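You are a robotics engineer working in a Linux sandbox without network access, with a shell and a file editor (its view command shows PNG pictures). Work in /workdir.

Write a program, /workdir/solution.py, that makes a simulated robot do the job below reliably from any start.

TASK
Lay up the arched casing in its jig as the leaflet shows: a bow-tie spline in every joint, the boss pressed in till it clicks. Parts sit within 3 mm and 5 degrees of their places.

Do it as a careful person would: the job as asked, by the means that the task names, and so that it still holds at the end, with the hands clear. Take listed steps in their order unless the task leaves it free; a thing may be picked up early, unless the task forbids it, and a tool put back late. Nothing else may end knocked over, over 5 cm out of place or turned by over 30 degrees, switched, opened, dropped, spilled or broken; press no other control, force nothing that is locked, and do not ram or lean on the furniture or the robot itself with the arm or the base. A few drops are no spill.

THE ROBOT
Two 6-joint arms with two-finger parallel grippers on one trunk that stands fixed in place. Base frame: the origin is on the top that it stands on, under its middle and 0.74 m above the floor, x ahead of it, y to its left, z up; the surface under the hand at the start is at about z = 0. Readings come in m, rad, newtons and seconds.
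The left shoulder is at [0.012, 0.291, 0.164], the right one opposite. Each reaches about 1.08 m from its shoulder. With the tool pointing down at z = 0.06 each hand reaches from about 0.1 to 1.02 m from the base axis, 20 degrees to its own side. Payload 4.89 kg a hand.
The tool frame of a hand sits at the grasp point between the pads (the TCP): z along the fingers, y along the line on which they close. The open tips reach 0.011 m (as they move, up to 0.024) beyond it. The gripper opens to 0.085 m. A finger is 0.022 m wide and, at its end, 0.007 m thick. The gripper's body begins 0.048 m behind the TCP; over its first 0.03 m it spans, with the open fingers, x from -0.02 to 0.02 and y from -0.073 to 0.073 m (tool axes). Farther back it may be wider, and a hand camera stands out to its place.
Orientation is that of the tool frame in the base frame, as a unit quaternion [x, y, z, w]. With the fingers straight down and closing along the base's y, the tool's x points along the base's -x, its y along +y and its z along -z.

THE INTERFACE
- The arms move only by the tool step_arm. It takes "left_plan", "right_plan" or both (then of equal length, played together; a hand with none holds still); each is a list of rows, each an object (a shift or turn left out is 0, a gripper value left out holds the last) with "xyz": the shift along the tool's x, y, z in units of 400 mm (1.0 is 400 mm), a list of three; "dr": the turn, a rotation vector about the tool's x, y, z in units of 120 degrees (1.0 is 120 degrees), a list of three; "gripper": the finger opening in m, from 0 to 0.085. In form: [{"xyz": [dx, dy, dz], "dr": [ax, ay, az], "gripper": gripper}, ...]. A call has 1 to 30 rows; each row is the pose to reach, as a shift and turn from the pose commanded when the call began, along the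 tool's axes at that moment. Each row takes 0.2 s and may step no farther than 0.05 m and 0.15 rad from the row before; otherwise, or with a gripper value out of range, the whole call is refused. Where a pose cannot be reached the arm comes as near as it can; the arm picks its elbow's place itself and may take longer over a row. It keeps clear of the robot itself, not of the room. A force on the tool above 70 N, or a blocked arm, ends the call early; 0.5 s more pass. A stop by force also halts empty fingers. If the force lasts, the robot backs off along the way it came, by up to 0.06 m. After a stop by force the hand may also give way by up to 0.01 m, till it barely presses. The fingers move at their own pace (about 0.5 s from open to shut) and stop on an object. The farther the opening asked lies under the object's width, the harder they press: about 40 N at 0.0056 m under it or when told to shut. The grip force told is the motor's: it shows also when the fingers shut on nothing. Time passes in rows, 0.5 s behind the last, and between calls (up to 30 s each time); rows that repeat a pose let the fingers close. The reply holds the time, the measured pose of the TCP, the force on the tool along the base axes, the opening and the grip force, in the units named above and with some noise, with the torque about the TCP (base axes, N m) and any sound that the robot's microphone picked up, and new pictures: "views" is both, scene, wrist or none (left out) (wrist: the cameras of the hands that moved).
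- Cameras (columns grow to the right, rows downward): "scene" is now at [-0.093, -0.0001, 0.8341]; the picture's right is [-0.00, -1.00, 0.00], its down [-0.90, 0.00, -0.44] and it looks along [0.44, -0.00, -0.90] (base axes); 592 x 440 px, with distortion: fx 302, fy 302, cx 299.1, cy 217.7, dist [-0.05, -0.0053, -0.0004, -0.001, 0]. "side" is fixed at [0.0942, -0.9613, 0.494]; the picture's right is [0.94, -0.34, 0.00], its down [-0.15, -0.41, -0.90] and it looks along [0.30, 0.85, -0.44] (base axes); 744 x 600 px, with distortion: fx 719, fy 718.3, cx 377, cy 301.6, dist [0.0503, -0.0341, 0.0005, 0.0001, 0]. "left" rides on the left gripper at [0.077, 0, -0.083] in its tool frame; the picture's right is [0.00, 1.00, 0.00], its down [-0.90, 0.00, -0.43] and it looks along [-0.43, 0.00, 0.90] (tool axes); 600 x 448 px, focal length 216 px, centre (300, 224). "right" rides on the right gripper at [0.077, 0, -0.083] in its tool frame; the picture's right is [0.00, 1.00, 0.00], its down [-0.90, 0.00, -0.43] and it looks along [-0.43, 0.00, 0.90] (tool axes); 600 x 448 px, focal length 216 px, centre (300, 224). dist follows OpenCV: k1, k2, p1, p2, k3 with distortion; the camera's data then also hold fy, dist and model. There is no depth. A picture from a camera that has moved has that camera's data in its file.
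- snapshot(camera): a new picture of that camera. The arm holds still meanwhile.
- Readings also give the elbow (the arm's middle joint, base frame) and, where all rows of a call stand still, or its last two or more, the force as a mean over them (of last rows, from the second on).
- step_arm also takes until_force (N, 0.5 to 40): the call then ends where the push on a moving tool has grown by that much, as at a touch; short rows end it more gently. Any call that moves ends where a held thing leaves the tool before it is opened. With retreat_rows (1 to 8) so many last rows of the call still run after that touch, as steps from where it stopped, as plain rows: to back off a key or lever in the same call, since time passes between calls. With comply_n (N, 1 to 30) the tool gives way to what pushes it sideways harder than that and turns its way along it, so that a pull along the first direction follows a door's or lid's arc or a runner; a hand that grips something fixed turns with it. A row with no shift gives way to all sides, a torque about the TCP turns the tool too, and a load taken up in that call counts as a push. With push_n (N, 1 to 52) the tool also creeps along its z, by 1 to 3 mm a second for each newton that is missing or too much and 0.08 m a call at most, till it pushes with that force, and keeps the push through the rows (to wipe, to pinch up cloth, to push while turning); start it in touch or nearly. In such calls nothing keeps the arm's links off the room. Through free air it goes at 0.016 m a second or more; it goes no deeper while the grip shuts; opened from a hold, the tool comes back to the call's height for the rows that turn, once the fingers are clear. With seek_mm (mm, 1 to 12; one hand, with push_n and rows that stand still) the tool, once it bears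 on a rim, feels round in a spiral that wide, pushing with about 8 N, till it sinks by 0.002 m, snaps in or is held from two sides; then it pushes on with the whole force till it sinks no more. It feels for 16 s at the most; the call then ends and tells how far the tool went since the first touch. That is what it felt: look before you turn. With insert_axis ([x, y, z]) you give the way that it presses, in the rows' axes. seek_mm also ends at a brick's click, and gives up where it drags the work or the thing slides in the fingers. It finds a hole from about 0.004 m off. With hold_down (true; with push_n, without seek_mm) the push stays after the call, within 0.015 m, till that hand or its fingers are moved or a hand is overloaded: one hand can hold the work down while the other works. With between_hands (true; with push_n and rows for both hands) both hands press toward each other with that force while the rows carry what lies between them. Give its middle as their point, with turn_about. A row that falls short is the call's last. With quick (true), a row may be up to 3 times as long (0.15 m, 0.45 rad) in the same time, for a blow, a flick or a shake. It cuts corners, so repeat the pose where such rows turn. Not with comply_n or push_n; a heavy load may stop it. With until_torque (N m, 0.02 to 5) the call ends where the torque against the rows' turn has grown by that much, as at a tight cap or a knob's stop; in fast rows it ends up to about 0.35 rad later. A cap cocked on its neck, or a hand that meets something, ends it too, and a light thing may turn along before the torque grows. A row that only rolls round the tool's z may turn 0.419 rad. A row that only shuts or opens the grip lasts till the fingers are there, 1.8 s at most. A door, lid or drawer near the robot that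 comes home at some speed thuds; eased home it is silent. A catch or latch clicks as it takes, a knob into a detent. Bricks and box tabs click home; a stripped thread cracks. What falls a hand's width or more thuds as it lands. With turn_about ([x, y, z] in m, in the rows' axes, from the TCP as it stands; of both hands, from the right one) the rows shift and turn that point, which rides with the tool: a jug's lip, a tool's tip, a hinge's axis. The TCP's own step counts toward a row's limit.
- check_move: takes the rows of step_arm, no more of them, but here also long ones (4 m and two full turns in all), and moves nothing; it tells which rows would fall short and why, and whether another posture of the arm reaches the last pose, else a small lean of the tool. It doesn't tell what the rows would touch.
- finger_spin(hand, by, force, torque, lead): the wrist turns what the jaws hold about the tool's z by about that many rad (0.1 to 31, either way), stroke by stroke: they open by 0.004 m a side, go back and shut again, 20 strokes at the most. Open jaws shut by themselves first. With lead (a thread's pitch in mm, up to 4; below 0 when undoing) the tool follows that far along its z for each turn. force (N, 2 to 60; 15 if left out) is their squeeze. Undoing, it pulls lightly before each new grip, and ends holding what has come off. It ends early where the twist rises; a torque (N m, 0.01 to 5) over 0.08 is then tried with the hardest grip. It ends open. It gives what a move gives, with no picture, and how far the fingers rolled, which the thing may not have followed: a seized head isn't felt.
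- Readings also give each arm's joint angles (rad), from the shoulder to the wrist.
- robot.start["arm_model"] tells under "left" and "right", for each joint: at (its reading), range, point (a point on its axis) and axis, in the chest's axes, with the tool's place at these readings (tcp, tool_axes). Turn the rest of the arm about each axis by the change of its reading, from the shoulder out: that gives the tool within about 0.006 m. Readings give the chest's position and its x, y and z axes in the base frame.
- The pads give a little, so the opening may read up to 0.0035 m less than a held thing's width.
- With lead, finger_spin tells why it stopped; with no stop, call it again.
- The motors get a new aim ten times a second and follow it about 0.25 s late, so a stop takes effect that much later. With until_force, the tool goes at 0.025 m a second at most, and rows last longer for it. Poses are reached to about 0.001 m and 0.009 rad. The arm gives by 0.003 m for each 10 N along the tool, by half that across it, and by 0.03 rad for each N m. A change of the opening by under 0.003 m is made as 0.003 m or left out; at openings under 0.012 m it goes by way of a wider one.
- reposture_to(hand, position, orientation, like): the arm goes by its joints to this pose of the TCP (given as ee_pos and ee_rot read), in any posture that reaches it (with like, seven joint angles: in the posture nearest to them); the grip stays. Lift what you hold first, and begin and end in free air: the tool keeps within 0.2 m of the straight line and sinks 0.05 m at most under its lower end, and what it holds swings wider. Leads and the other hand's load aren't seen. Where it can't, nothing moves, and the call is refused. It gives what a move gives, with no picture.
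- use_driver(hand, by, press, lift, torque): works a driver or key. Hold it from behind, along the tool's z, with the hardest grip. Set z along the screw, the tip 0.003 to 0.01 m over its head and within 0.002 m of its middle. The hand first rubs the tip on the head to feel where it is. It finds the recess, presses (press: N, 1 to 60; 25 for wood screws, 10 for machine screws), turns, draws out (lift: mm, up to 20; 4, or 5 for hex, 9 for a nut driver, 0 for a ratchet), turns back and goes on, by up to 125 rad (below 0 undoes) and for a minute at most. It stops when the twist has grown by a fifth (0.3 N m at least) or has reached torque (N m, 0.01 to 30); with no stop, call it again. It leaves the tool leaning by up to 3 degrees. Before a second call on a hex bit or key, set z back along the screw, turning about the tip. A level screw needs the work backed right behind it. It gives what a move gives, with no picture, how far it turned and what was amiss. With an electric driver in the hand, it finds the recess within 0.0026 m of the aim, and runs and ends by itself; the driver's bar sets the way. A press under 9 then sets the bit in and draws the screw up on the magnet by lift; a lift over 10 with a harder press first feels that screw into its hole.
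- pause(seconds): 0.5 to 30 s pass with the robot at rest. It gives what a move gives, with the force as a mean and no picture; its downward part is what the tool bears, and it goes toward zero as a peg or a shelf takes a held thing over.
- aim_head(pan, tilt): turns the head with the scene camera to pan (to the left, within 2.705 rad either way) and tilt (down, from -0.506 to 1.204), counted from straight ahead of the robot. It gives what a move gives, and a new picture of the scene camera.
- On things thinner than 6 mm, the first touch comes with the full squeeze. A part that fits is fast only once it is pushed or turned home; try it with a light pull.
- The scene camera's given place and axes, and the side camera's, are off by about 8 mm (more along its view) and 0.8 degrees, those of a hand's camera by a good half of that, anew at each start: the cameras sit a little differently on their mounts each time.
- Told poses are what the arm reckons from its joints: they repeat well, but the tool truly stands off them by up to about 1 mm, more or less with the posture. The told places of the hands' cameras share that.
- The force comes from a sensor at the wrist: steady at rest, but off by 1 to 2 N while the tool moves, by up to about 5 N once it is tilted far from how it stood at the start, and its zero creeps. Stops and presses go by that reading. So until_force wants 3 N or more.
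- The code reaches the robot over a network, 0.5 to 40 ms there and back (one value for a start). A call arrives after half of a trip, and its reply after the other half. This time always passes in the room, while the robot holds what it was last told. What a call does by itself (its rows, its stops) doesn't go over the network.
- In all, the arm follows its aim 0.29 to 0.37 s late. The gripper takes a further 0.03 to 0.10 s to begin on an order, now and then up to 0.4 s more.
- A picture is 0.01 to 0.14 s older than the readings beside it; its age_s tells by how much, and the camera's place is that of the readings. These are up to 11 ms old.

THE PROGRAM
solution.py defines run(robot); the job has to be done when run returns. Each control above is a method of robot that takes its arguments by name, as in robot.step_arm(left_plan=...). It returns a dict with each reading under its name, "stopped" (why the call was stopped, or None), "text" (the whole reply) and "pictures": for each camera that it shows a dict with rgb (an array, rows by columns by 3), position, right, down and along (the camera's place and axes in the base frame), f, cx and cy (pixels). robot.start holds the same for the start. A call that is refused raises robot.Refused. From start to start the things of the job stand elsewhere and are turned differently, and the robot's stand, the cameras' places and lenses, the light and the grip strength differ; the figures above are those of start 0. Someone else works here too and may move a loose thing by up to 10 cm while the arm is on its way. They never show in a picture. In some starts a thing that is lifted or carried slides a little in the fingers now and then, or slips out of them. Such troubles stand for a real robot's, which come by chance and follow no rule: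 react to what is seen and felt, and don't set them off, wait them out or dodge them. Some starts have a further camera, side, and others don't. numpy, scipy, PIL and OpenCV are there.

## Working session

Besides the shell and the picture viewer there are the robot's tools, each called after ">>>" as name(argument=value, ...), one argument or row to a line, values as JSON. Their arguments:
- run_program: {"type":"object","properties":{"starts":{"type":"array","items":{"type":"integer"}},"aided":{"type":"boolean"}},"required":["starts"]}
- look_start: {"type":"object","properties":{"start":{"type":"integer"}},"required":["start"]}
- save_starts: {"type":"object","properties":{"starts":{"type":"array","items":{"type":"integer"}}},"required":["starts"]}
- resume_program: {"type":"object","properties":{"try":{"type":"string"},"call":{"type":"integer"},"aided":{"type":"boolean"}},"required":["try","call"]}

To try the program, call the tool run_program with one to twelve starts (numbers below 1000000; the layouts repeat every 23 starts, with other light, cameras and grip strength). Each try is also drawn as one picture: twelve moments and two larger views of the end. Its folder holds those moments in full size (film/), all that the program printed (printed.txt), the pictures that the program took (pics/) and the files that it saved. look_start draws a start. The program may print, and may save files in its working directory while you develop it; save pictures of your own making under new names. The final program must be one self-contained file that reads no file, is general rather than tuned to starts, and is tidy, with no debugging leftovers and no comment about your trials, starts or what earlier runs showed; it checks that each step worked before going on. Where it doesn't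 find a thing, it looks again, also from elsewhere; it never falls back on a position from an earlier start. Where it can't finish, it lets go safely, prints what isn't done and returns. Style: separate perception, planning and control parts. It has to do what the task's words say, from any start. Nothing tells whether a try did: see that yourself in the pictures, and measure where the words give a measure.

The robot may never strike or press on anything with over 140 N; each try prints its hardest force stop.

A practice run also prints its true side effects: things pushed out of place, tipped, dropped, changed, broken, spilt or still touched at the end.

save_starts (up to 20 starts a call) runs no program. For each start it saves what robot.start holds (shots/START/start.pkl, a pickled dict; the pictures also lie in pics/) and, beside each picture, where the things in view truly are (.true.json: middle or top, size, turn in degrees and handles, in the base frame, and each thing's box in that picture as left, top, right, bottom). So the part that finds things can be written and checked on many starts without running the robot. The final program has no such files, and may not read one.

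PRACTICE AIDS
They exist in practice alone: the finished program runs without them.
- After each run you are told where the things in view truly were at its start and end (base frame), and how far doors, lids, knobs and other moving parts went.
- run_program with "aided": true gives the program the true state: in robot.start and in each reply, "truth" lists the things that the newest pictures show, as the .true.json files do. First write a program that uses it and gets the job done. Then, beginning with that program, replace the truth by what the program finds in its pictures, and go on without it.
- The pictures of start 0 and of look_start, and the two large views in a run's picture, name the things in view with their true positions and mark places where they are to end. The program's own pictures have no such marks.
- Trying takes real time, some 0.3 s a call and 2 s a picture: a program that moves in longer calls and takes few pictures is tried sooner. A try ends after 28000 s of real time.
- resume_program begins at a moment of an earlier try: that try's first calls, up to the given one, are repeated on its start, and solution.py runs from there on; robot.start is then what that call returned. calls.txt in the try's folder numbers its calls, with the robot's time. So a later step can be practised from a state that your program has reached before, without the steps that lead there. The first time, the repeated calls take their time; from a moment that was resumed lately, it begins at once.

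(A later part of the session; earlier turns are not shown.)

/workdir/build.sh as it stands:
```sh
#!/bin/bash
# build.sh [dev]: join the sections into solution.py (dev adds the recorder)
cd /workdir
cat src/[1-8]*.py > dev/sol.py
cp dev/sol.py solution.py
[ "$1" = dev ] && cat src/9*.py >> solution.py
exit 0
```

```bash
cd /workdir; cat src/20_robot.py src/30_vision.py
```

```text
# An arm's posture is given by six numbers that stay well-behaved when they are interpolated: the shoulder's
# pan, the TCP's reach along the arm's plane, the TCP's height, the wrist's pitch, its yaw, and the tool's roll.
# The left arm is the mirror image of the right one.
ARM_BASE = np.array([0.06, -0.42, 0.164])
UPPER_ARM, FOREARM, WRIST_OFFSET, WRIST_LINK, TOOL_LENGTH = 0.425, 0.392, 0.134, 0.1, 0.242
JOINT_LOW = np.array([-2.93, -1.6, 0.3, -1.1, 0.3, -3.0])
JOINT_HIGH = np.array([2.93, 1.9, 2.84, 4.7, 2.84, 3.0])
SIDE = {"right": np.array([1.0, 1.0, 1.0]), "left": np.array([1.0, -1.0, 1.0])}
CAMERA_IN_TOOL = np.array([[0, -0.9026, -0.4305, 0.077], [1, 0, 0, 0], [0, -0.4305, 0.9026, -0.083], [0, 0, 0, 1]])
WIDEST, PAD_HALF_WIDTH = 0.085, 0.011
MAST_FOOT = [block(arc(0.05, 0, 2 * np.pi, 12), 0, 0.045), box((-0.09, -0.027, 0), (0.065, 0.027, 0.1))]
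MAST = np.vstack([box((-0.13, -0.027, 0.08), (-0.02, 0.027, 0.1)), box((-0.2, -0.027, 0.7), (-0.12, 0.027, 0.75))])


def arm_foot(hand):
    return ARM_BASE * SIDE[hand] * [1, 1, 0]


def _sided(hand, pose):
    flip = np.r_[SIDE[hand], 1]
    return pose * flip * flip[:, None]


def posture_for(hand, tools):
    """The postures that put the tool at these poses (not numbers where there is none)."""
    tools = _sided(hand, tools)
    x, z, tcp = tools[..., :3, 0], tools[..., :3, 2], tools[..., :3, 3] - ARM_BASE
    wrist = tcp - TOOL_LENGTH * z
    with np.errstate(invalid="ignore"):
        pan = np.arctan2(wrist[..., 1], wrist[..., 0]) - np.arcsin(WRIST_OFFSET / norm(wrist[..., :2], axis=-1))
    out = np.stack([np.cos(pan), np.sin(pan), 0 * pan], -1)
    pitch = np.arctan2(-(z * out).sum(-1), -z[..., 2])
    back = np.sin(pitch)[..., None] * UP - np.cos(pitch)[..., None] * out
    yaw = np.arccos(np.clip((z * np.cross(UP, out)).sum(-1), -1, 1))
    roll = np.arctan2((x * np.cross(z, back)).sum(-1), (x * back).sum(-1))
    return np.stack([pan, (tcp * out).sum(-1), tools[..., 2, 3], pitch, yaw, roll], -1)


class Arm:
    """One arm in a batch of postures: its tool poses, its joint angles, and its links as capsules."""
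    LINKS = ("base", "shoulder", "upper arm", "forearm", "wrist 1", "wrist 2", "wrist 3", "gripper",
             "camera", "knuckles", "finger 1", "finger 2")
    RADII = np.array([0.06, 0.04, 0.05, 0.038, 0.04, 0.04, 0.04, 0.04, 0.0, 0.031, 0.014, 0.014])

    def __init__(self, hand, postures, gap=WIDEST):
        self.hand, self.gap = hand, gap
        pan, reach, height, pitch, yaw, roll = np.atleast_2d(postures).T[..., None]
        out = np.hstack([np.cos(pan), np.sin(pan), 0 * pan])
        side = np.cross(UP, out)
        forward = np.cos(pitch) * out - np.sin(pitch) * UP
        z = np.cos(yaw) * side - np.sin(yaw) * (np.sin(pitch) * out + np.cos(pitch) * UP)
        x = -np.cos(roll) * forward - np.sin(roll) * np.cross(z, forward)
        y = np.cross(z, x)
        tcp = ARM_BASE * [1, 1, 0] + reach * out + (WRIST_OFFSET + TOOL_LENGTH * np.cos(yaw)) * side + height * UP
        wrist3 = tcp - TOOL_LENGTH * z
        wrist2 = wrist3 - WRIST_LINK * forward
        ahead, above = ((wrist2 - ARM_BASE) * out).sum(1, keepdims=True), wrist2[:, 2:] - ARM_BASE[2]
        with np.errstate(invalid="ignore"):
            bend = np.arccos((ahead ** 2 + above ** 2 - UPPER_ARM ** 2 - FOREARM ** 2) / (2 * UPPER_ARM * FOREARM))
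        lean = np.arctan2(ahead, above) - np.arctan2(FOREARM * np.sin(bend), UPPER_ARM + FOREARM * np.cos(bend))
        self.joints = np.hstack([pan, lean, bend, lean + bend - pitch, yaw, roll])
        self.reachable = ((self.joints > JOINT_LOW) & (self.joints < JOINT_HIGH)).all(1)
        tools = np.tile(np.eye(4), (len(tcp), 1, 1))
        tools[:, :3] = np.stack([x, y, z, tcp], -1)
        self.tools = _sided(hand, tools)

        shoulder, upper = ARM_BASE + 0.138 * side, np.sin(lean) * out + np.cos(lean) * UP
        elbow, wrist1 = shoulder + UPPER_ARM * upper - 0.131 * side, wrist2 - 0.127 * side
        base, spread = ARM_BASE + 0 * tcp, (np.reshape(gap, (-1, 1)) / 2 + 0.008) * y
        camera, knuckles = tcp + 0.098 * x - 0.102 * z, tcp - 0.053 * z
        links = [(base - 0.1 * UP, base + 0.02 * UP), (shoulder - 0.1 * side, shoulder + 0.02 * side),
                 (shoulder, shoulder + 0.4 * upper), (elbow, wrist1), (wrist1 - 0.02 * side, wrist1 + 0.12 * side),
                 (wrist2 - 0.01 * forward, wrist2 + 0.11 * forward), (wrist3 - 0.02 * z, wrist3 + 0.06 * z),
                 (tcp - 0.15 * z, tcp - 0.095 * z), (camera - 0.01 * y, camera + 0.01 * y),
                 (knuckles - spread, knuckles + spread),
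                 (tcp + spread - 0.03 * z, tcp + spread), (tcp - spread - 0.03 * z, tcp - spread)]
        self.links = np.nan_to_num(np.moveaxis(np.array(links), 2, 0) * SIDE[hand])


def tip_reach(gap):
    """How far the fingertips stand out beyond the TCP at an opening."""
    return np.interp(gap, [0, 0.02, 0.036, 0.05, 0.06, 0.075, 0.085],
                     [0.024, 0.0242, 0.0229, 0.0211, 0.019, 0.0148, 0.0108])


def gripper_boxes(gap):
    """The gripper as boxes (low corner, high corner) in the tool's frame: pads first, the camera last."""
    inside, tip = gap / 2, tip_reach(gap)
    finger = [((-PAD_HALF_WIDTH, inside, tip - 0.038), (PAD_HALF_WIDTH, inside + 0.007, tip)),
              ((-0.0135, inside + 0.002, tip - 0.055), (0.0135, inside + 0.018, tip - 0.028)),
              ((-0.0195, inside + 0.002, -0.09), (0.0195, inside + 0.032, tip - 0.044))]
    boxes = [np.array(corners) * [1, side, 1] for corners in finger for side in (1, -1)]
    palm = [((-0.022, -0.045, -0.09), (0.022, 0.045, -0.046)), ((-0.038, -0.038, -0.16), (0.038, 0.038, -0.06)),
            ((0.04, -0.026, -0.125), (0.11, 0.026, -0.074))]
    return boxes + [np.array(corners) for corners in palm]


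def robot_blocks(arm, camera):
    """Convex pieces that cover an arm as the named camera sees it."""
    boxes = gripper_boxes(arm.gap)[:-1 if camera == arm.hand else None]
    blocks = [apply(arm.tools[0], box(*corners)) for corners in boxes]
    ball = unit(np.vstack([box((-1, -1, -1), (1, 1, 1)), np.eye(3), -np.eye(3)]))
    elbow = np.array([arm.links[0, 2, 1], arm.links[0, 3, 0]])
    for ends, radius in zip([elbow, *arm.links[0]], (0.105, 0.08, 0.085, 0.07, 0.06, 0.06, 0.06, 0.055)):
        blocks.append(np.vstack([end + radius * ball for end in ends]))
    return blocks + [block(arm_foot(arm.hand)[:2] + arc(0.082, 0, 2 * np.pi, 12), 0, 0.1)]


# ======================================================================================================
# Perception: pictures, edge fits, the search for things, and the map of the table
# ======================================================================================================

class View:
    """One picture, with where its camera was and which pixels the robot covers."""

    def __init__(self, picture, mount, blocks):
        rgb = np.ascontiguousarray(picture["rgb"])
        self.focal = np.array([picture["f"], picture.get("fy") or picture["f"]], float)
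        self.centre = np.array([picture["cx"], picture["cy"]]) - 0.5
        if picture.get("dist") is not None:
            lens = np.vstack([np.c_[np.diag(self.focal), self.centre], UP])
            rgb = cv2.undistort(rgb, lens, np.array(picture["dist"], float))
        axes = Rotation.from_matrix(np.stack([picture["right"], picture["down"], picture["along"]], 1))
        self.told = rigid(picture["position"], axes.as_rotvec())
        self.pose = self.told @ mount
        self.size = np.array(rgb.shape[1::-1])
        self.tone = 10 * np.sqrt(rgb.astype(np.float32) + 10)
        self.colour = np.log(cv2.GaussianBlur(rgb.astype(np.float32), (0, 0), 0.8) + 5)
        self.warmth = self.colour[..., 0] - self.colour[..., 2]
        robot = self.outline(blocks)
        robot[:2], robot[-2:], robot[:, :2], robot[:, -2:] = 1, 1, 1, 1
        self.covered = grown(robot, 2)

    @property
    def eye(self):
        return self.pose[:3, 3]

    def to_pixels(self, in_camera):
        return self.centre + self.focal * in_camera[..., :2] / np.maximum(in_camera[..., 2:], 1e-3)

    def project(self, points):
        return self.to_pixels(apply(inv(self.pose), points))

    def on_plane(self, pixels, z):
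        """Where the rays through these pixels meet the level plane at z (far away if they do not)."""
        rays = np.c_[(pixels - self.centre) / self.focal, np.ones(len(pixels))] @ self.pose[:3, :3].T
        return self.eye + rays * (z - self.eye[2]) / np.minimum(rays[:, 2:], -1e-3)

    def sample(self, image, pixels, outside):
        at = np.round(np.clip(pixels, -1, self.size)).astype(int)
        inside = ((at >= 0) & (at < self.size)).all(-1)
        return np.where(inside, image[at[..., 1] * inside, at[..., 0] * inside], outside)

    def outline(self, blocks):
        """The mask of the pixels that these convex blocks cover."""
        mask, near = np.zeros(self.size[::-1], np.uint8), 0.02
        for corners in blocks:
            corners = apply(inv(self.pose), corners)
            front, behind = corners[corners[:, 2] > near], corners[corners[:, 2] <= near, None]
            if len(front):
                cuts = front + (behind - front) * (front[:, 2:] - near) / (front[:, 2:] - behind[..., 2:])
                fill(mask, self.to_pixels(np.vstack([front, cuts.reshape(-1, 3)])), 1)
        return mask

    def table_warmth(self):
        """The commonest of the bluish colours, or None if there is little blue to be seen."""
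        counts, levels = np.histogram(self.warmth[~self.covered & (self.colour[..., 2] > 4)], 40, (-0.8, 0))
        warm = np.median(self.warmth[self.warmth > np.percentile(self.warmth, 90)])
        counts = np.convolve(counts, [1, 2, 1], "same") * (levels[1:] < warm - 0.5)
        peaks = np.flatnonzero((counts > max(8000, 0.3 * counts.max())) & (counts >= np.roll(counts, -1)))
        return levels[peaks[0]] + 0.01 if len(peaks) else None


Matches = namedtuple("Matches", "points pixels normals strength")


def match_edges(view, shape, in_camera, others, reach):
    """Pair points on a shape's visible edges with the nearest clear edges of the picture."""
    ends = apply(in_camera, shape.edges)
    ahead = (ends[..., 2] > 0.02).all(1)
    ends = view.to_pixels(ends)
    counts = np.minimum(np.round(norm(ends[:, 1] - ends[:, 0], axis=1) / 3.5), 120).astype(int) * ahead
    edge = np.repeat(np.arange(len(counts)), counts)
    share = (np.arange(len(edge)) - np.repeat(np.cumsum(counts) - counts, counts) + 0.7) / (counts[edge] + 0.4)
    points = shape.edges[edge, 0] + share[:, None] * (shape.edges[edge, 1] - shape.edges[edge, 0])
    pixels = view.to_pixels(apply(in_camera, points))
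    seen = ~view.sample(view.covered, pixels, True)
    for other, other_in_camera in [(shape, in_camera)] + [(o.shape, inv(view.pose) @ o.pose) for o in others]:
        back = inv(other_in_camera)
        seen[seen] = ~other.hides(apply(back @ in_camera, points[seen]), back[:3, 3])
    points, pixels, along = points[seen], pixels[seen], unit(ends[edge[seen], 1] - ends[edge[seen], 0])
    normals = along[:, ::-1] * [-1, 1]
    if not len(points):
        return Matches(points, pixels, normals, np.zeros(0))

    offsets, stretch = np.arange(-reach - 1, reach + 1.1, 0.5), np.arange(-1.5, 1.6)
    grid = (pixels[:, None, None] + normals[:, None, None] * offsets[:, None, None]
            + along[:, None, None] * stretch[:, None]).astype(np.float32).reshape(len(points), -1, 2)
    profile = cv2.remap(view.tone, grid, None, cv2.INTER_CUBIC, borderMode=cv2.BORDER_REPLICATE)
    profile = profile.reshape(len(points), len(offsets), -1, 3).mean(2)
    slope = norm(profile[:, 2:] - profile[:, :-2], axis=2)
    before, here, after = slope[:, :-2], slope[:, 1:-1], slope[:, 2:]
    merit = here * ((here >= after) & (here > before)) * np.exp(-2 * (offsets[2:-2] / reach) ** 2)
    best = np.arange(len(points)), merit.argmax(1)
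    bend = np.minimum(before[best] - 2 * here[best] + after[best], -1e-6)
    found = offsets[2:-2][best[1]] + np.clip(0.25 * (before[best] - after[best]) / bend, -0.5, 0.5)
    strength = np.clip((here[best] - 1) / 4, 0, 1) * (merit[best] > 0)
    return Matches(points, pixels + normals * found[:, None], normals, strength)


def fit_edges(sights, arrange, spread, reaches):
    """Find the parameters that lay shapes' edges on the edges in pictures.

    sights: (view, shape, things that may hide it); arrange(x) gives each shape's pose in its camera's frame;
    spread: how far from zero each parameter is expected to be. Returns them and the share of edges confirmed.
    """
    spread, x = np.array(spread, float), np.zeros(len(spread))
    for reach in reaches:
        matches = [match_edges(view, shape, pose, others, reach)
                   for (view, shape, others), pose in zip(sights, arrange(x * spread))]
        strength = np.concatenate([m.strength for m in matches])
        if len(strength) < 12:
            return x * spread, 0.0

        def misses(at):
            return np.concatenate([((view.to_pixels(apply(pose, m.points)) - m.pixels) * m.normals).sum(1)
                                   for (view, _, _), pose, m in zip(sights, arrange(at * spread), matches)])

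        miss, step = misses(x), np.zeros(len(x))
        slopes = np.stack([misses(x + nudge) - miss for nudge in 0.01 * np.eye(len(x))], 1) / 0.01
        for tolerance in np.geomspace(reach / 2, reach / 5, 6):
            weighted = slopes.T * strength / (1 + ((miss + slopes @ step) / tolerance) ** 2)
            step = -np.linalg.solve(weighted @ slopes + np.eye(len(x)), weighted @ miss + x)
        x = x + step
    return x * spread, float(np.mean(strength * np.exp(-(2 * misses(x) / reaches[-1]) ** 2)))


def level_spread(shift, turn):
    return [shift, shift, 1e-4, 1e-4, 1e-4, turn]


def search_reaches(view, point, slack):
    """Narrowing search distances in pixels, for edges near a point that may be off by slack."""
    pixel = apply(inv(view.pose), point[None])[0, 2] / view.focal[0]
    finest = np.clip(0.0013 / pixel, 2, 3.5)
    reaches = np.geomspace(np.clip(slack / pixel, finest + 0.5, 16), finest, 3 + int(slack > 0.003))
    return np.r_[reaches, finest]


def fit_group(view, group, others, pivot, spread, slack):
    """The common move of some things that fits a picture best, and the share of their edges confirmed.

    The spread is that of shifts along and turns about the axes of the pivot, which is a pose.
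    """
    def move(x):
        return pivot @ rigid(x[:3], x[3:]) @ inv(pivot)

    to_camera = inv(view.pose)
    sights = [(view, thing.shape, [other for other in group + others if other is not thing]) for thing in group]
    x, support = fit_edges(sights, lambda x: [to_camera @ move(x) @ thing.pose for thing in group],
                           spread, search_reaches(view, pivot[:3, 3], slack))
    return move(x), support


def fit_thing(view, thing, others, spread, slack, axes=np.eye(4)):
    """The pose near a thing's assumed one that fits a picture best, and the share of its edges confirmed."""
    move, support = fit_group(view, [thing], others, moved(axes, thing.middle - axes[:3, 3]), spread, slack)
    return move @ thing.pose, support


def grown(mask, pixels):
    """A mask widened by some pixels, or narrowed if they are negative."""
    change = cv2.dilate if pixels > 0 else cv2.erode
    return change(mask.astype(np.uint8), np.ones((2 * abs(pixels) + 1,) * 2, np.uint8)) > 0


def silhouette_guesses(view, signed, blob, shape, floor, cell):
    """Poses whose silhouettes match a blob in a map of thing (+1), ground (-1) and unknown (0), best first.

    The map and the silhouettes are compared on the level plane through the thing's middle.
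    """
    level = floor + shape.centre[2]
    patch = view.on_plane(np.argwhere(blob)[:, ::-1], level)[:, :2]
    low, high = patch.min(0) - shape.radius - 0.02, patch.max(0) + shape.radius + 0.02
    grid = np.stack(np.meshgrid(np.arange(low[0], high[0], cell), np.arange(low[1], high[1], cell), [level]), -1)
    window = cv2.remap(signed.astype(np.float32), view.project(grid[:, :, 0]).astype(np.float32), None, cv2.INTER_LINEAR)
    guesses = []
    for rest in shape.rests:
        scored = []
        for yaw in np.arange(0, 2 * np.pi / (len(shape.turns) if rest is shape.rests[0] else 2) - 0.01, 7.5 * DEG):
            thing = Thing(shape, flat(z=floor, yaw=yaw) @ rest)
            thing.pose = moved(thing.pose, np.r_[(low + high) / 2 - thing.middle[:2], 0])
            shadows = [view.on_plane(view.project(corners), level)[:, :2] / cell for corners in thing.blocks]
            corner = np.vstack(shadows).min(0) - 4
            size = np.ceil(np.vstack(shadows).max(0) + 5 - corner).astype(int)[::-1]
            if (size >= window.shape).any():
                continue
            inside = np.zeros(size, np.uint8)
            for shadow in shadows:
                fill(inside, shadow - corner, 1)
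            ring, inside = grown(inside, 3) & (inside == 0), grown(inside, -1)
            template = (inside / inside.sum() - ring / ring.sum()).astype(np.float32) / 2
            _, score, _, best = cv2.minMaxLoc(cv2.matchTemplate(window, template, cv2.TM_CCORR))
            scored.append((score, moved(thing.pose, np.r_[low + (best - corner) * cell, 0])))
        scores = np.array([score for score, _ in scored])
        peaks = (scores >= np.roll(scores, 1)) & (scores >= np.roll(scores, -1))
        guesses += [guess for guess, peak in zip(scored, peaks) if peak]
    return sorted(guesses, key=lambda guess: -guess[0])


def silhouette_check(view, signed, thing):
    """Of a thing's silhouette: the share that can be judged, the share of that which is ground,
    and the share of its surroundings into which it might go on (wood, or hidden by the robot or the frame)."""
    outline = view.outline(thing.blocks)
    within, ring = signed[grown(outline, -1)], grown(outline, 4) & ~grown(outline, 1)
    if not within.any():
        return 0.0, 0.0, 0.0
    corners = view.project(np.vstack(thing.blocks))
    in_frame = min(1.0, outline.sum() / cv2.contourArea(cv2.convexHull(corners.astype(np.float32))) + 0.15)
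    clutter = np.mean((signed[ring] > 0) + 0.5 * view.covered[ring])
    return in_frame * np.mean(within != 0), np.mean(within[within != 0] < 0), clutter


def blobs_of(mask, least):
    """The connected regions of a mask, largest first."""
    count, labels, stats, _ = cv2.connectedComponentsWithStats(
        cv2.morphologyEx(mask.astype(np.uint8), cv2.MORPH_OPEN, np.ones((3, 3), np.uint8)))
    return [labels == k for k in 1 + np.argsort(-stats[1:, cv2.CC_STAT_AREA]) if stats[k, cv2.CC_STAT_AREA] >= least]


def find_table(view, table_warmth):
    """The corners of the blue table top."""
    blue = blobs_of((view.warmth < table_warmth + 0.12) & ~view.covered & (view.colour[..., 2] > 3.6), 1500)
    if not blue:
        return None
    points = view.on_plane(np.argwhere(np.any(blue, 0))[::7, ::-1], 0)[:, :2]
    return cv2.boxPoints(cv2.minAreaRect(points[norm(points, axis=1) < 1.1].astype(np.float32)))


def find_jig(view, table_warmth, table):
    """The jig, as the plate-sized patch of wood on the table, the way round that its recess fits."""
    on_table = view.outline([at_height(table, 0)]) > 0
    signed = np.clip((view.warmth - table_warmth - 0.5) / 0.15, -1, 1) * ~view.covered
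    fits = []
    for blob in blobs_of((signed > 0) & on_table, 2500)[:2]:
        for score, pose in silhouette_guesses(view, signed, blob, JIG, 0, 0.005)[:2]:
            if score > 0.6:
                fits.append(fit_thing(view, Thing(JIG, pose), [], [0.02, 0.02, 0.01, 0.01, 0.01, 0.1], 0.03))
    if not fits:
        return None
    pose = max(fits, key=lambda fit: fit[1])[0]
    level = view.on_plane(view.project(apply(pose, JIG_TOP * np.array([[0, 0, 1], [0.1 / JIG_TOP, 0, 1]]))), JIG_TOP)
    return Thing(JIG, flat(*level[0, :2], 0, np.arctan2(*(level[1] - level[0])[1::-1])))


def find_leaflet(view, table_warmth, table):
    """The leaflet, as the pale leaning board whose lower borders stand against the blue of the table."""
    excess = view.warmth - table_warmth
    pale = (np.abs(excess - 0.35) < 0.2) & (view.colour[..., 1] > np.median(view.colour[..., 1]))
    signed = cv2.GaussianBlur((pale.astype(np.float32) - (excess < 0.13)) * ~view.covered, (0, 0), 1.5)

    def border(inset):
        slope = unit(LEAFLET.corners[1] - LEAFLET.corners[0])
        foot = [np.array([x, 0, 0]) + inset * slope for x in np.linspace(-0.19, 0.19, 16)]
        return np.array(foot + [np.array([side * (0.21 - inset), 0, 0]) + up * slope
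                                for side in (-1, 1) for up in np.linspace(0.02, 0.14, 8)])

    def score(places):
        poses = np.array([flat(x, y, 0, yaw) for x, y, yaw in places])
        inside, outside = (view.sample(signed, view.project(apply(poses, border(inset))), 0) for inset in (0.01, -0.01))
        return (inside - outside).mean(1) / 2

    (near, right), (far, left) = table.min(0), table.max(0)
    places = np.array(list(itertools.product(np.arange(near, far, 0.012), np.arange(right + 0.2, left - 0.2, 0.02),
                                             np.arange(-110, -69, 5) * DEG)))
    for step in ((0.004, 0.006, 1.5 * DEG), (0.0015, 0.002, 0.5 * DEG)):
        places = places[score(places).argmax()] + np.array(list(itertools.product(range(-4, 5), repeat=3))) * step
    x, y, yaw = places[score(places).argmax()]
    return Thing(LEAFLET, flat(x, y, 0, yaw)) if score(places).max() > 0.4 else None


def calibrate(views, mount, jig, jig_spread, reaches):
    """How a camera sits on its mount, and where the jig is, from pictures of the jig."""
    def results(x):
        return mount @ rigid(x[:3], x[3:6]), jig.pose @ flat(x[6], x[7], 0, x[8])

    def arrange(x):
        seat, pose = results(x)
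        return [inv(view.told @ seat) @ pose for view in views]

    spread = [0.006] * 3 + [0.01] * 3 + [jig_spread, jig_spread, 2 * jig_spread]
    x, support = fit_edges([(view, JIG, []) for view in views], arrange, spread, reaches)
    return *results(x), support


def measure_hold(view, tool, shape, hold, width):
    """How a carried part sits in the fingers, as the tool's pose in its frame; None if it cannot be made out."""
    def fit(guess, spread, slack):
        pose, support = fit_thing(view, Thing(shape, tool @ inv(guess)), [], spread, slack, tool)
        return support, inv(pose) @ tool

    steady = fit(hold, [0.0003, 0.0002, 0.0002, 0.003, 0.004, 0.004], 0.0015)
    slides = [rigid((x, 0, -z)) @ rigid((0, 0, tip_reach(width)), (0, turn, 0)) @ flat(z=-tip_reach(width))
              for x in (0,) for z in (0, 0.004) for turn in (0, 0.15, -0.15)]
    slid = max((fit(hold @ slide, [0.002, 0.0003, 0.002, 0.005, 0.08, 0.02], 0.004) for slide in slides),
               key=lambda result: result[0])
    support, found = slid if slid[0] > steady[0] + 0.06 else steady
    return found if support > 0.35 else None
```

```bash
cd /workdir; cat src/40_world.py
```

```text
class World:
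    """What is known of the table: the jig, the leaflet, the parts, and where parts may still hide."""

    def __init__(self, table, jig, leaflet):
        self.table, self.jig, self.leaflet = table, jig, leaflet
        self.slots, self.loose, self.strays = make_slots(), [], []
        self.blue = {}
        (near, right), (far, left) = table.min(0), table.max(0)
        spots = np.array(list(itertools.product(np.arange(near, far, 0.01), np.arange(right, left, 0.01))))
        self.spots = at_height(spots[[cv2.pointPolygonTest(table, tuple(spot), True) > 0.02 for spot in spots]], 0)
        self.doubt = np.ones(len(self.spots))
        self.bare = np.zeros(len(self.spots), bool)

    def placed(self):
        return [slot.part for slot in self.slots if slot.part]

    def things(self, without=None):
        return [thing for thing in [self.jig] + self.placed() + self.loose if thing is not without]

    def lacking(self):
        """The shapes of which fewer are known than the job needs."""
        return [shape for shape in PART_SHAPES if sum(part.shape is shape for part in self.loose)
                < sum(slot.shape is shape and not slot.part for slot in self.slots)]

    def same_part(self, part):
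        """A part as it is known now, turned like its earlier record; None unless it was just seen there from close by."""
        for other in self.loose:
            if other.shape is part.shape and other.seen_from < CLOSE_VIEW and norm(other.middle - part.middle) < 0.012:
                other.pose = min((other.pose @ flat(yaw=turn) for turn in part.shape.turns),
                                 key=lambda pose: norm(turn_between(pose, part.pose)))
                if norm(turn_between(other.pose, part.pose)) < 20 * DEG:
                    return other
        return None

    def hidden(self, view):
        """The pixels in which the bare table cannot show."""
        fixtures = [block for thing in [self.jig, self.leaflet] + self.placed() for block in thing.blocks]
        off_table = view.outline([block(self.table, 0, 0)]) == 0
        return view.covered | off_table | grown(view.outline(fixtures), 2)

    def signed_map(self, view, camera):
        """Per pixel: +1 for wood on the table, -1 for the bare table, 0 for unknown."""
        blue = view.table_warmth()
        if blue is not None:
            self.blue.setdefault(camera, []).append(blue)
        if camera not in self.blue:
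            return np.zeros_like(view.warmth)
        signed = np.clip((view.warmth - np.median(self.blue[camera]) - 0.25) / 0.1, -1, 1)
        return (signed * ~self.hidden(view)).astype(np.float32)

    def unexplained(self, view, signed, slack):
        known = view.outline([corners for part in self.loose for corners in part.blocks])
        return signed * ~grown(known, slack)

    def read_overview(self, view):
        """Renew from a head picture where unknown parts may lie."""
        signed = self.unexplained(view, self.signed_map(view, "scene"), 6)
        wood, blue = (cv2.blur((sign * signed > 0.3).astype(np.float32), (7, 7)) for sign in (1, -1))
        pixels = view.project(self.spots)
        self.bare = view.sample(blue, pixels, 0) > 0.97
        self.doubt = np.where(view.sample(wood, pixels, 0) > 0.1, 10, np.where(self.bare, 0.02, 1.0))
        for thing in self.things() + [self.leaflet]:
            self.doubt[footprint_distance(thing, self.spots) < 0.005] = 0

    def read_close_view(self, view, hand):
        """Follow the known parts in a hand's picture, and add those that are new."""
        signed = self.signed_map(view, hand)
        for part in list(self.loose):
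            self._follow(view, signed, part)
        self.strays = []
        waiting = blobs_of(self.unexplained(view, signed, 3) > 0.3, 40)
        while waiting:
            blob = waiting.pop(0)
            patch = view.on_plane(np.argwhere(blob)[:, ::-1], 0.012)
            extent = np.ptp(patch, axis=0).max()
            if not 0.012 < extent < 0.3 or not in_good_sight(view.eye, patch.mean(0)):
                continue
            part = self._identify(view, signed, blob, [shape for shape in PART_SHAPES if shape.radius < extent])
            if part:
                self.loose = [other for other in self.loose if norm(other.middle - part.middle) > 0.018] + [part]
                waiting += blobs_of(blob & (self.unexplained(view, signed, 3) > 0.3), 60)
            elif np.median(signed[blob]) > 0.9:
                self.strays.append(block(cv2.convexHull(patch[:, :2].astype(np.float32))[:, 0], 0, HEAD_TOP))
        seen = view.sample(signed, view.project(self.spots), 0) * in_good_sight(view.eye, self.spots)
        self.bare |= seen < -0.5
        self.doubt[seen < -0.5] *= 0.01
        self.doubt[seen > 0] *= 0.5
        for part in self.loose:
            self.doubt[footprint_distance(part, self.spots) < 0.01] = 0

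    def register(self, view, slot):
        """Where the jig appears to stand from this view, judged near a slot by its edges and the parts in it."""
        pivot = flat(*(self.jig.pose @ slot.pose)[:3, 3])
        move, support = fit_group(view, [self.jig] + self.placed(), self.loose, pivot,
                                  [0.001, 0.001, 0.0005, 0.0015, 0.0015, 0.003], 0.002)
        return move if support > 0.3 else None

    def goal_for(self, view, slot, carried):
        """Where a part has to go as this view has it: its slot, shifted to suit the parts that it joins."""
        move = self.register(view, slot)
        if move is None:
            return None
        place = move @ self.jig.pose @ slot.pose
        others = [Thing(thing.shape, move @ thing.pose) for thing in self.things()] + [carried]
        shifts = []
        for mate in slot.mates:
            if mate.part:
                guess = Thing(mate.shape, move @ mate.part.pose)
                pose, support = fit_thing(view, guess, others, level_spread(0.0003, 0.004), 0.0015)
                joint = slot.pose if slot.shape is not SEGMENT else blend(slot.pose, mate.pose, 0.7)
                if support > 0.3:
                    mate.part.pose = inv(move) @ pose
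                seen = inv(place) @ move @ mate.part.pose @ inv(mate.pose) @ joint
                shifts.append(seen[:3, 3] - (inv(slot.pose) @ joint)[:3, 3])
        shift = np.mean(shifts, 0) if shifts else np.zeros(3)
        if slot.shape is SEGMENT:
            return place @ flat(shift[0], 0, 0, -shift[0] / MIDDLE)
        return place @ flat(*shift[:2])

    def inspect(self, view, slot, guess):
        """The part near a slot as this view shows it, or None; and whether it sits there properly."""
        move = self.register(view, slot)
        if move is None:
            return None, False
        others = [Thing(thing.shape, move @ thing.pose) for thing in self.things(slot.part)]
        pose, support = fit_thing(view, Thing(slot.shape, move @ guess), others,
                                  [0.001, 0.001, 0.0005, 0.01, 0.01, 0.02], 0.003)
        if support < 0.35:
            return None, False
        part = Thing(slot.shape, inv(move) @ pose, norm(pose[:3, 3] - view.eye))
        error = inv(self.jig.pose @ slot.pose) @ part.pose
        askew = min(norm(turn_between(flat(yaw=turn), error)) for turn in slot.shape.turns)
        return part, norm(error[:3, 3]) < 0.002 and (askew < 3 * DEG or slot.shape is BOSS)

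    def _follow(self, view, signed, part):
        """Measure a known part anew if this picture allows it, and forget it if it is no longer there."""
        judged, ground, _ = silhouette_check(view, signed, part)
        if judged < 0.6 or not in_good_sight(view.eye, part.middle):
            gone = judged > 0.3 and ground > 0.8
        elif norm(part.middle - view.eye) > max(1.2 * part.seen_from, CLOSE_VIEW):
            gone = ground > 0.45
        else:
            self.loose.remove(part)
            alike = [shape for shape in PART_SHAPES if 0.6 < shape.radius / part.shape.radius < 1.6]
            found = self._identify(view, signed, view.outline(part.blocks) > 0, alike, part)
            if found or (judged < 0.85 and ground < 0.15):
                self.loose.append(found or part)
            return
        if gone:
            self.loose.remove(part)

    def _identify(self, view, signed, blob, shapes, expected=None):
        """The part that best explains a blob, if any does."""
        signed = self.unexplained(view, signed, 1)
        guesses = sorted(((score, shape, pose) for shape in shapes
                          for score, pose in silhouette_guesses(view, signed, blob, shape, 0, shape.radius / 25)[:4]),
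                         key=lambda guess: -guess[0])
        parts = [Thing(shape, pose) for score, shape, pose in guesses[:6] if score > max(0.5, guesses[0][0] - 0.15)]
        best, best_mark = None, 0.45
        for part in parts + ([Thing(expected.shape, expected.pose)] if expected else []):
            part.pose, support = fit_thing(view, part, self.things(), level_spread(0.004, 0.12), 0.005)
            part.seen_from = norm(part.middle - view.eye)
            judged, ground, clutter = silhouette_check(view, signed, part)
            mark = support - 2 * ground - 0.5 * clutter - 0.04 * (part.pose[2, 2] < 0.9)
            plain = judged > 0.5 if expected else judged > 0.65 and clutter < 0.15 + 3 * part.shape.radius
            if mark > best_mark and plain and blob[view.outline(part.blocks) > 0].any():
                best, best_mark = part, mark
        return best


CLOSE_VIEW = 0.25


def in_good_sight(eye, points):
    """Whether points on the table are near enough, and seen steeply enough, to tell parts apart."""
    rays = eye - points
    return (norm(rays, axis=-1) < 0.5) & (unit(rays)[..., 2] > 0.55)


def footprint_distance(thing, points):
    """How far points are from a thing's bounding box, seen from above."""
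    local = apply(inv(thing.pose), points * [1, 1, 0] + thing.middle * UP)
    return norm(local - np.clip(local, thing.shape.low, thing.shape.high), axis=1)
```

```bash
cd /workdir; cat src/50_plan.py; ./build.sh dev
```

```text
# ======================================================================================================
# Planning: free space, paths, viewpoints, and ways to pick a part up and put it down
# ======================================================================================================

PARKED = np.array([-2.85, 0.36, 0.32, 0.0, np.pi / 2, 0.0])
ROBOT_MARGIN = 0.04
STANDOFF = 0.06
RELEASE = 0.003
OWN_PAIRS = np.array([(a, b) for a in range(4, 12) for b in range(3)] + [(8, 3), (9, 3)]).T
MAST_LINK, MAST_RADIUS = np.array([[-0.08, 0, 0.1], [-0.13, 0, 0.85]]), 0.04


def segment_distance(a, b):
    """Least distances between line segments, given as arrays that end in (2 ends, 3 coordinates)."""
    u, v, w = a[..., 1, :] - a[..., 0, :], b[..., 1, :] - b[..., 0, :], a[..., 0, :] - b[..., 0, :]
    uu, uv, vv, uw, vw = ((p * q).sum(-1) for p, q in ((u, u), (u, v), (v, v), (u, w), (v, w)))
    s = np.clip((uv * vw - vv * uw) / np.maximum(uu * vv - uv ** 2, 1e-12), 0, 1)
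    t = np.clip((uv * s + vw) / np.maximum(vv, 1e-12), 0, 1)
    s = np.clip((uv * t - uw) / np.maximum(uu, 1e-12), 0, 1)
    return norm(w + s[..., None] * u - t[..., None] * v, axis=-1)


def surface_points(low, high, spacing):
    """Points spread over the faces of a box."""
    axes = [np.linspace(a, b, int(abs(b - a) / spacing) + 2) for a, b in zip(low, high)]
    points = np.stack(np.meshgrid(*axes), -1).reshape(-1, 3)
    return points[(np.isclose(points, low) | np.isclose(points, high)).any(1)]


@functools.lru_cache(maxsize=None)
def gripper_points(gap, spacing):
    points = []
    for k, corners in enumerate(gripper_boxes(gap)):
        margin = 0 if k < 4 else 0.003
        points.append(surface_points(corners.min(0) - margin, corners.max(0) + margin, spacing * (1 + min(k // 2, 2))))
    return np.vstack(points)


class HeightMap:
    """How high things stand over each cell of the table and its surroundings."""
    CORNER, EXTENT = np.array([-0.6, -1.1]), np.array([1.7, 2.2])

    def __init__(self, cell, heights=None):
        self.cell = cell
        self.heights = np.zeros((self.EXTENT / cell).astype(int)[::-1], np.float32) if heights is None else heights

    def add(self, corners, margin=0.0):
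        outline = (corners[:, None, :2] + arc(margin, 0, 2 * np.pi, 8)).reshape(-1, 2)
        cells = (outline - self.CORNER) / self.cell
        left, top = np.maximum(cells.min(0).astype(int) - 1, 0)
        right, bottom = np.maximum(cells.max(0).astype(int) + 2, 0)
        region = self.heights[top:bottom, left:right]
        if region.size:
            patch = np.zeros_like(region)
            fill(patch, cells - (left, top), float(corners[:, 2].max() + margin))
            np.maximum(region, patch, out=region)

    def widened(self, margin, least):
        factor = round(0.005 / self.cell)
        heights = cv2.dilate(self.heights, np.ones((factor, factor), np.uint8))[::factor, ::factor]
        disc = cv2.getStructuringElement(cv2.MORPH_ELLIPSE, (2 * round(margin / 0.005) + 1,) * 2)
        return HeightMap(0.005, np.maximum(cv2.dilate(heights, disc) + 0.7 * margin, least))

    def clears(self, points):
        """For each batch of points, whether all of them are above the map."""
        cells = np.nan_to_num((points[..., :2] - self.CORNER) / self.cell + 0.5).astype(int)
        cells = np.clip(cells, 0, np.array(self.heights.shape[::-1]) - 1)
        return (points[..., 2] > self.heights[cells[..., 1], cells[..., 0]] + 0.001).all(-1)


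def sampled(hand, stops):
    """Postures through the stops, two to a row of the controller; None if some are out of reach."""
    postures = [stops[0][None]]
    for a, b in zip(stops, stops[1:]):
        arm = Arm(hand, np.linspace(a, b, 13))
        if not arm.reachable[1:].all():
            return None
        steps = inv(arm.tools[:-1]) @ arm.tools[1:]
        turns = np.arccos(np.clip((np.trace(steps, axis1=1, axis2=2) - 2) / 2, -1, 1))
        rows = np.ceil(12 * max(norm(steps[:, :3, 3], axis=1).max() / 0.045, turns.max() / 0.135,
                                np.abs(np.diff(arm.joints, axis=0)).max() / 0.2, 1e-3))
        postures.append(np.linspace(a, b, 2 * int(rows) + 1)[1:])
    return np.vstack(postures)


class Space:
    """Where one arm may go while the other stands still.

    target: a part that the fingers may come close to; away: a part to leave out because it is carried.
    """

    def __init__(self, world, hand, target=None, away=None, other_posture=PARKED):
        self.hand = hand
        self.other = Arm(HANDS[hand == "right"], other_posture)
        self.tight = HeightMap(0.001)
        self.tight.heights += 0.12
        fill(self.tight.heights, (widened_table(world.table) - HeightMap.CORNER) / 0.001, 0.0)
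        self.tight.add(box((world.table[:, 0].max() + 0.05, -1.1, 0), (1.1, 1.1, 0.6)))
        for thing in world.things(away):
            for corners in thing.blocks:
                self.tight.add(corners, 0.003 if thing in world.loose and thing is not target else 0)
        for corners in world.strays:
            self.tight.add(corners)
        for corners in MAST_FOOT + [block(arm_foot(h)[:2] + arc(0.076, 0, 2 * np.pi, 16), 0, 0.06) for h in HANDS]:
            self.tight.add(corners, 0.005)
        depth, height = LEAFLET.corners[1, 1:]
        for share in np.linspace(0, 0.95, 20):
            step = box((LEAFLET.low[0], share * depth, 0), (*LEAFLET.high[:2], (share + 0.05) * height))
            self.tight.add(apply(world.leaflet.pose, step), 0.008)
        self.wide, self.for_links = self.tight.widened(0.02, 0.036), self.tight.widened(0.055, 0.05)

    def robot_room(self, arm):
        """By how much each posture keeps more than the controller's margin from the robot itself."""
        a, b = OWN_PAIRS
        own = segment_distance(arm.links[:, a], arm.links[:, b]) - Arm.RADII[a] - Arm.RADII[b]
        fixed, radii = np.vstack([self.other.links[0, :4], MAST_LINK[None]]), np.r_[Arm.RADII[:4], MAST_RADIUS]
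        if abs(self.other.joints[0, 0] - PARKED[0]) > 0.01:
            fixed, radii = np.vstack([fixed, self.other.links[0, 4:]]), np.r_[radii, Arm.RADII[4:]]
        foreign = segment_distance(arm.links[:, 2:, None], fixed) - Arm.RADII[2:, None] - radii
        return np.minimum(own.min(1), foreign.min((1, 2))) - ROBOT_MARGIN

    def room(self, postures, gap, roomy=False, load=None):
        """The room to the robot itself at each posture; -1 if out of reach or too near something else."""
        arm = Arm(self.hand, postures, gap)
        room = np.where(arm.reachable, self.robot_room(arm), -1)
        links = arm.links[:, 2:7, :1] + np.linspace(0.25, 1, 6)[:, None] * np.diff(arm.links[:, 2:7], axis=2)
        room[~self.for_links.clears(links.reshape(len(room), -1, 3) - 0.015 * UP)] = -1
        points = gripper_points(round(gap, 4), 0.012 if roomy else 0.004)
        points = points if load is None else np.vstack([points, load])
        left = np.flatnonzero(room > -0.02)
        room[left[~(self.wide if roomy else self.tight).clears(apply(arm.tools[left], points))]] = -1
        return room

    def room_along(self, tools, ways, gap):
        """The least room on the straight ways out from some tool poses."""
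        room = np.ones(len(tools))
        for share in (0, 1, 0.15, 0.35, 0.65):
            left = np.flatnonzero(room > -0.02)
            if len(left):
                postures = posture_for(self.hand, moved(tools[left], share * STANDOFF * ways[left]))
                room[left] = np.minimum(room[left], self.room(postures, gap))
        return room

    def path(self, start, end, gap, load=None):
        """Tool poses that lead from one posture to another, by the simplest free way; None if there is none."""
        ends = Arm(self.hand, [start, end], gap)
        allowed = min(0.0, self.robot_room(ends).min() - 0.003)
        for stops in self._detours(start, end):
            postures = sampled(self.hand, [start, *stops, end])
            if postures is None:
                continue
            tools = Arm(self.hand, postures).tools
            near = (norm(apply(tools, np.eye(3)[:1] * 0.1)[:, None, 0] - apply(ends.tools, np.eye(3)[:1] * 0.1)[:, 0],
                         axis=2) < 0.07).any(1)
            if near.all() or (self.room(postures[~near], gap, True, load) > 0.004).all():
                if (self.room(postures[near][1:], gap, False, load) > allowed).all():
                    return list(tools[2::2])
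        return None

    @staticmethod
    def _detours(start, end):
        def lifted(posture, height, reach=None):
            return np.r_[posture[0], reach or posture[1], max(posture[2], height), posture[3:]]

        yield []
        for height in (0.11, 0.15, 0.22, 0.3, 0.4):
            yield [lifted(start, height), lifted(end, height)]
            for reach in (0.36, 0.5):
                yield [lifted(start, height, reach), lifted(end, height, reach)]
                yield [lifted(start, height), lifted(start, height, reach), lifted(end, height, reach), lifted(end, height)]
        random = np.random.default_rng(0)
        for spread in np.linspace(0.3, 1.2, 120):
            scale = spread * np.array([0.3, 0.1, 0.1, 0.4, 0.4, 0.3])
            yield [posture + scale * (random.normal(size=6) + [0, 0, 1.2, 0, 0, 0]) for posture in (start, end)]


def widened_table(table):
    return table + 0.08 * unit(table - table.mean(0))


def aimed(target, yaw, tilt, distance):
    """The tool pose whose camera sees a point from a distance, above the fingers in its picture."""
    tool = flat(yaw=yaw) @ rigid(turn=(0, np.pi + tilt, 0))
    sight = tool[:3, :3] @ [-np.sin(0.2), 0, np.cos(0.2)]
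    return moved(tool, target - distance * sight - tool[:3, :3] @ CAMERA_IN_TOOL[:3, 3])


def viewpoints(space, targets, distances, tilts):
    """The free postures, and their tool poses, from which the hand's camera sees one of the targets."""
    tools = np.array([aimed(target, yaw, tilt, distance) for target in targets for distance in distances
                      for tilt in tilts for yaw in np.arange(12) * np.pi / 6])
    postures = posture_for(space.hand, tools)
    free = space.room(postures, WIDEST, True) > 0.01
    return postures[free], tools[free]


def calibration_postures(space, jig):
    """Postures that show the jig from two distances, with the hand turned as many ways as it can be."""
    chosen = []
    targets = apply(jig.pose, np.array([[x, 0.06, JIG_TOP] for x in (-0.08, 0, 0.08)]))
    for k, roll in enumerate((-2.6, -1.3, 0.0, 1.3, 2.6)):
        postures, tools = viewpoints(space, targets, [(0.19, 0.29)[k % 2]], [0, -0.3])
        if len(postures):
            off_centre = norm(apply(tools, CAMERA_IN_TOOL[None, :3, 3])[:, 0, :2] - jig.middle[:2], axis=1)
            chosen.append(postures[np.argmin(np.abs(postures[:, 5] - roll) + 5 * off_centre)])
    return chosen


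def search_views(space, world):
    """Postures for the next look for missing parts, best first, each with its worth and the spots it shows."""
    weights = world.doubt / world.doubt.sum()
    random = np.random.default_rng(len(world.loose))
    targets = world.spots[random.choice(len(weights), 14, p=weights)]
    samples = world.spots[random.choice(len(weights), 250, p=weights)]
    postures, tools = viewpoints(space, targets, [0.3], [0, 0.5, -0.5])

    def shown(posture, tool, spots):
        camera = tool @ CAMERA_IN_TOOL
        local = apply(inv(camera), spots)
        rays = np.stack([spots, np.broadcast_to(camera[:3, 3], spots.shape)], 1)
        links = np.vstack([Arm(space.hand, posture).links[0, :3], space.other.links[0, :3]])
        framed = (np.abs(local[:, 0]) < 1.15 * local[:, 2]) & (np.abs(local[:, 1] + 0.35 * local[:, 2]) < 0.45 * local[:, 2])
        return framed & in_good_sight(camera[:3, 3], spots) & (segment_distance(rays[:, None], links) > 0.1).all(1)

    worth = np.array([shown(posture, tool, samples).mean() for posture, tool in zip(postures, tools)])
    return [(worth[k], postures[k], shown(postures[k], tools[k], world.spots)) for k in np.argsort(-worth)[:5]]


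# A way to move a part: the tool's pose in the part's frame, where the part goes, and the fingers' openings.
Carry = namedtuple("Carry", "cost hand hold goal width opening")
TILTS = np.array([0, 10, -10, 20, -20, 30, -30, 38, -38, 45, -45, 52, -52, 60, -60]) * DEG
TIGHTEST = -0.006


def way_out(tools):
    """The direction in which the tool leaves a part: between straight up and back along itself."""
    return unit(UP - tools[..., :3, 2])


def holds(part, upright, floor):
    """All the ways to take a part so that the fingertips clear the table now, and a floor once it stands as upright.

    Yields each grip with the tool's poses in the part's frame and their leans from the vertical.
    """
    for grip in part.shape.grips:
        closing = np.array([np.cos(grip.angle), np.sin(grip.angle), 0])
        if max(abs(pose[2, :3] @ closing) for pose in (part.pose, upright)) > 0.2:
            continue
        down = unit(closing * (part.pose[2, :3] @ closing) - part.pose[2, :3])
        tools, leans = [], []
        for y, tilt in itertools.product((closing, -closing), TILTS):
            z = np.cos(tilt) * down + np.sin(tilt) * np.cross(y, down)
            x = np.cross(y, z)
            sink = [-pose[2, :3] @ z for pose in (part.pose, upright)]
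            if min(sink) < 0.45:
                continue
            depth = min((pose[2] @ np.r_[grip.centre, 1] - PAD_HALF_WIDTH * abs(pose[2, :3] @ x) - level) / rate
                        for pose, level, rate in zip((part.pose, upright), (lowest_point(part) + 0.003, floor), sink))
            if depth > -0.0045:
                tool = np.eye(4)
                tool[:3] = np.c_[x, y, z, grip.centre + (min(depth, 0.01) - tip_reach(grip.width)) * z]
                tools.append(tool)
                leans.append(np.arccos(min(*sink, 1)))
        if tools:
            yield grip, np.array(tools), np.array(leans)


def lowest_point(thing):
    return np.vstack(thing.blocks)[:, 2].min()


def picks(space, part, upright, floor):
    """The holds that the arm can reach, as carries without a goal yet."""
    found = []
    for grip, tools, leans in holds(part, upright, floor):
        at = part.pose @ tools
        for spare, penalty in ((0.013, 0), (0.006, 1)):
            opening = min(grip.width + spare, WIDEST)
            room = space.room_along(at, way_out(at), opening)
            found += [Carry(grip.cost + penalty + 6 * lean + squeeze_cost(r), space.hand, tool, None, grip.width, opening)
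                      for tool, lean, r in zip(tools, leans, room) if r > TIGHTEST]
            tools, leans, at = (values[room <= TIGHTEST] for values in (tools, leans, at))
    return sorted(found, key=lambda carry: carry.cost)


def squeeze_cost(room):
    return 400 * max(0.0, 0.008 - room)


def with_goals(space, carries, goals, goal_costs):
    """The carries that can end at one of the goals, cheapest first."""
    found = []
    for carry in carries:
        tools = goals @ carry.hold
        room = space.room_along(tools, way_out(tools), carry.width + RELEASE)
        reach = norm(tools[:, :3, 3] - arm_foot(space.hand), axis=1)
        found += [carry._replace(cost=carry.cost + cost + squeeze_cost(r) + 10 * max(0, far - 0.7), goal=goal)
                  for goal, cost, r, far in zip(goals, goal_costs, room, reach) if r > TIGHTEST]
    return sorted(found, key=lambda carry: carry.cost)


def carries_to_slot(world, hand, part, slot):
    """Ways for a hand to take a part straight to its place in the jig."""
    place = world.jig.pose @ slot.pose
    floor = place[2, 3] + part.shape.sunk + 0.0025
    if part.pose[2, 2] < 0.95:
        return []
    options = picks(Space(world, hand, target=part), part, place, floor)[:16]
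    goals = np.array([place @ flat(yaw=turn) for turn in part.shape.turns])
    return with_goals(Space(world, hand, away=part), options, goals, np.zeros(len(goals))) if options else []


def free_spots(world, part):
    """Bare places on the table with room round them for a part and the fingers, handiest first."""
    spots = world.spots[world.bare]
    room = np.min([footprint_distance(thing, spots) for thing in world.things(part) + [world.leaflet]]
                  + [norm(spots - corners.mean(0) * [1, 1, 0], axis=1) - 0.03 for corners in world.strays]
                  + [norm(spots, axis=1) - 0.14, [cv2.pointPolygonTest(world.table, tuple(s[:2]), True) for s in spots]], 0)
    room -= part.shape.radius
    reach = np.min([norm(spots - arm_foot(hand), axis=1) for hand in HANDS], 0)
    cost = 8 * norm(spots - part.middle, axis=1) + 60 * np.maximum(0, 0.05 - room) + 40 * np.maximum(0, 0.33 - reach)
    cost[(room < 0.015) | (reach < 0.2)] = np.inf
    chosen = []
    while len(chosen) < 14 and np.isfinite(cost.min(initial=np.inf)):
        best = cost.argmin()
        chosen.append((spots[best], cost[best]))
        cost[norm(spots - spots[best], axis=1) < 0.05] = np.inf
    return chosen


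def staging_goals(world, part):
    """Upright poses for a part at the free spots, and what each costs."""
    spots = free_spots(world, part)
    yaws = np.arange(12) * np.pi / 6
    goals = [flat(spot[0], spot[1], 0, yaw) for spot, _ in spots for yaw in yaws]
    return np.array(goals).reshape(-1, 4, 4), np.repeat([cost for _, cost in spots], len(yaws))


def carries_to_table(world, hand, part):
    """Ways for a hand to stand a part upright on a free spot of the table."""
    options = picks(Space(world, hand, target=part), part, np.eye(4), 0.003)[:8]
    goals, costs = staging_goals(world, part)
    return with_goals(Space(world, hand, away=part), options, goals, costs) if options and len(goals) else []


def alike(a, b):
    return norm(a[:3, 3] - b[:3, 3]) < 0.006 and norm(turn_between(a, b)) < 4 * DEG


def settled_hold(before, planned):
    """The hold after the fingers have shut: they centre and square the part, but do not move it along the pads."""
    slip = inv(planned) @ before
    return planned @ rigid(slip[:3, 3] * [1, 0, 1], turn_between(np.eye(4), slip) * [0, 1, 0])
```

>>> run_program(
  starts=[0],
)

```text
start 0: the program ran to its end; ended at 605 s after 344 calls; force stops 0; side effects: none; picture: runs/008_start0/film.png
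truly, at the start (base frame, m): tapered keystone middle [0.394, -0.335, 0.015], turned -139.0 degrees; reeded impost block middle [0.351, -0.441, 0.011], turned 156.0 degrees; reeded impost block middle [0.162, -0.324, 0.011], turned 111.0 degrees; curved casing segment middle [0.345, 0.271, 0.011], turned 92.0 degrees; curved casing segment middle [0.471, 0.465, 0.011], turned -11.0 degrees; curved casing segment middle [0.471, 0.294, 0.011], turned 173.0 degrees; curved casing segment middle [0.192, 0.336, 0.011], turned -93.0 degrees; bow-tie spline middle [0.143, -0.251, 0.012], turned 169.0 degrees; bow-tie spline middle [0.272, -0.307, 0.012], turned -74.0 degrees; bow-tie spline middle [0.476, -0.314, 0.012], turned -161.0 degrees; bow-tie spline middle [0.212, -0.44, 0.012], turned -169.0 degrees; bow-tie spline middle [0.45, -0.45, 0.012], turned 144.0 degrees; bow-tie spline middle [0.522, -0.493, 0.012], turned 175.0 degrees; round walnut boss middle [0.404, -0.53, 0.01], turned 137.0 degrees; leaflet middle [0.632, -0.045, 0.133], turned -89.0 degrees
truly, at the end (base frame, m): tapered keystone middle [0.422, -0.03, 0.033], turned -90.0 degrees; reeded impost block middle [0.232, -0.184, 0.029], turned -89.0 degrees; reeded impost block middle [0.232, 0.124, 0.029], turned -90.0 degrees; curved casing segment middle [0.308, -0.17, 0.029], turned -160.0 degrees; curved casing segment middle [0.308, 0.11, 0.029], turned -20.0 degrees; curved casing segment middle [0.387, -0.103, 0.029], turned -119.0 degrees; curved casing segment middle [0.387, 0.043, 0.029], turned -61.0 degrees; bow-tie spline middle [0.143, -0.251, 0.012], turned 169.0 degrees; bow-tie spline middle [0.272, -0.307, 0.012], turned -74.0 degrees; bow-tie spline middle [0.257, -0.183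, 0.042], turned 91.0 degrees; bow-tie spline middle [0.212, -0.44, 0.012], turned -169.0 degrees; bow-tie spline middle [0.445, -0.442, 0.012], turned 0.0 degrees; bow-tie spline middle [0.522, -0.493, 0.012], turned 175.0 degrees; round walnut boss middle [0.404, -0.53, 0.01], turned 137.0 degrees; leaflet middle [0.632, -0.045, 0.133], turned -89.0 degrees
Not done: the bottom right spline would not go in.
344 calls 518 s real 100 s cpu
```

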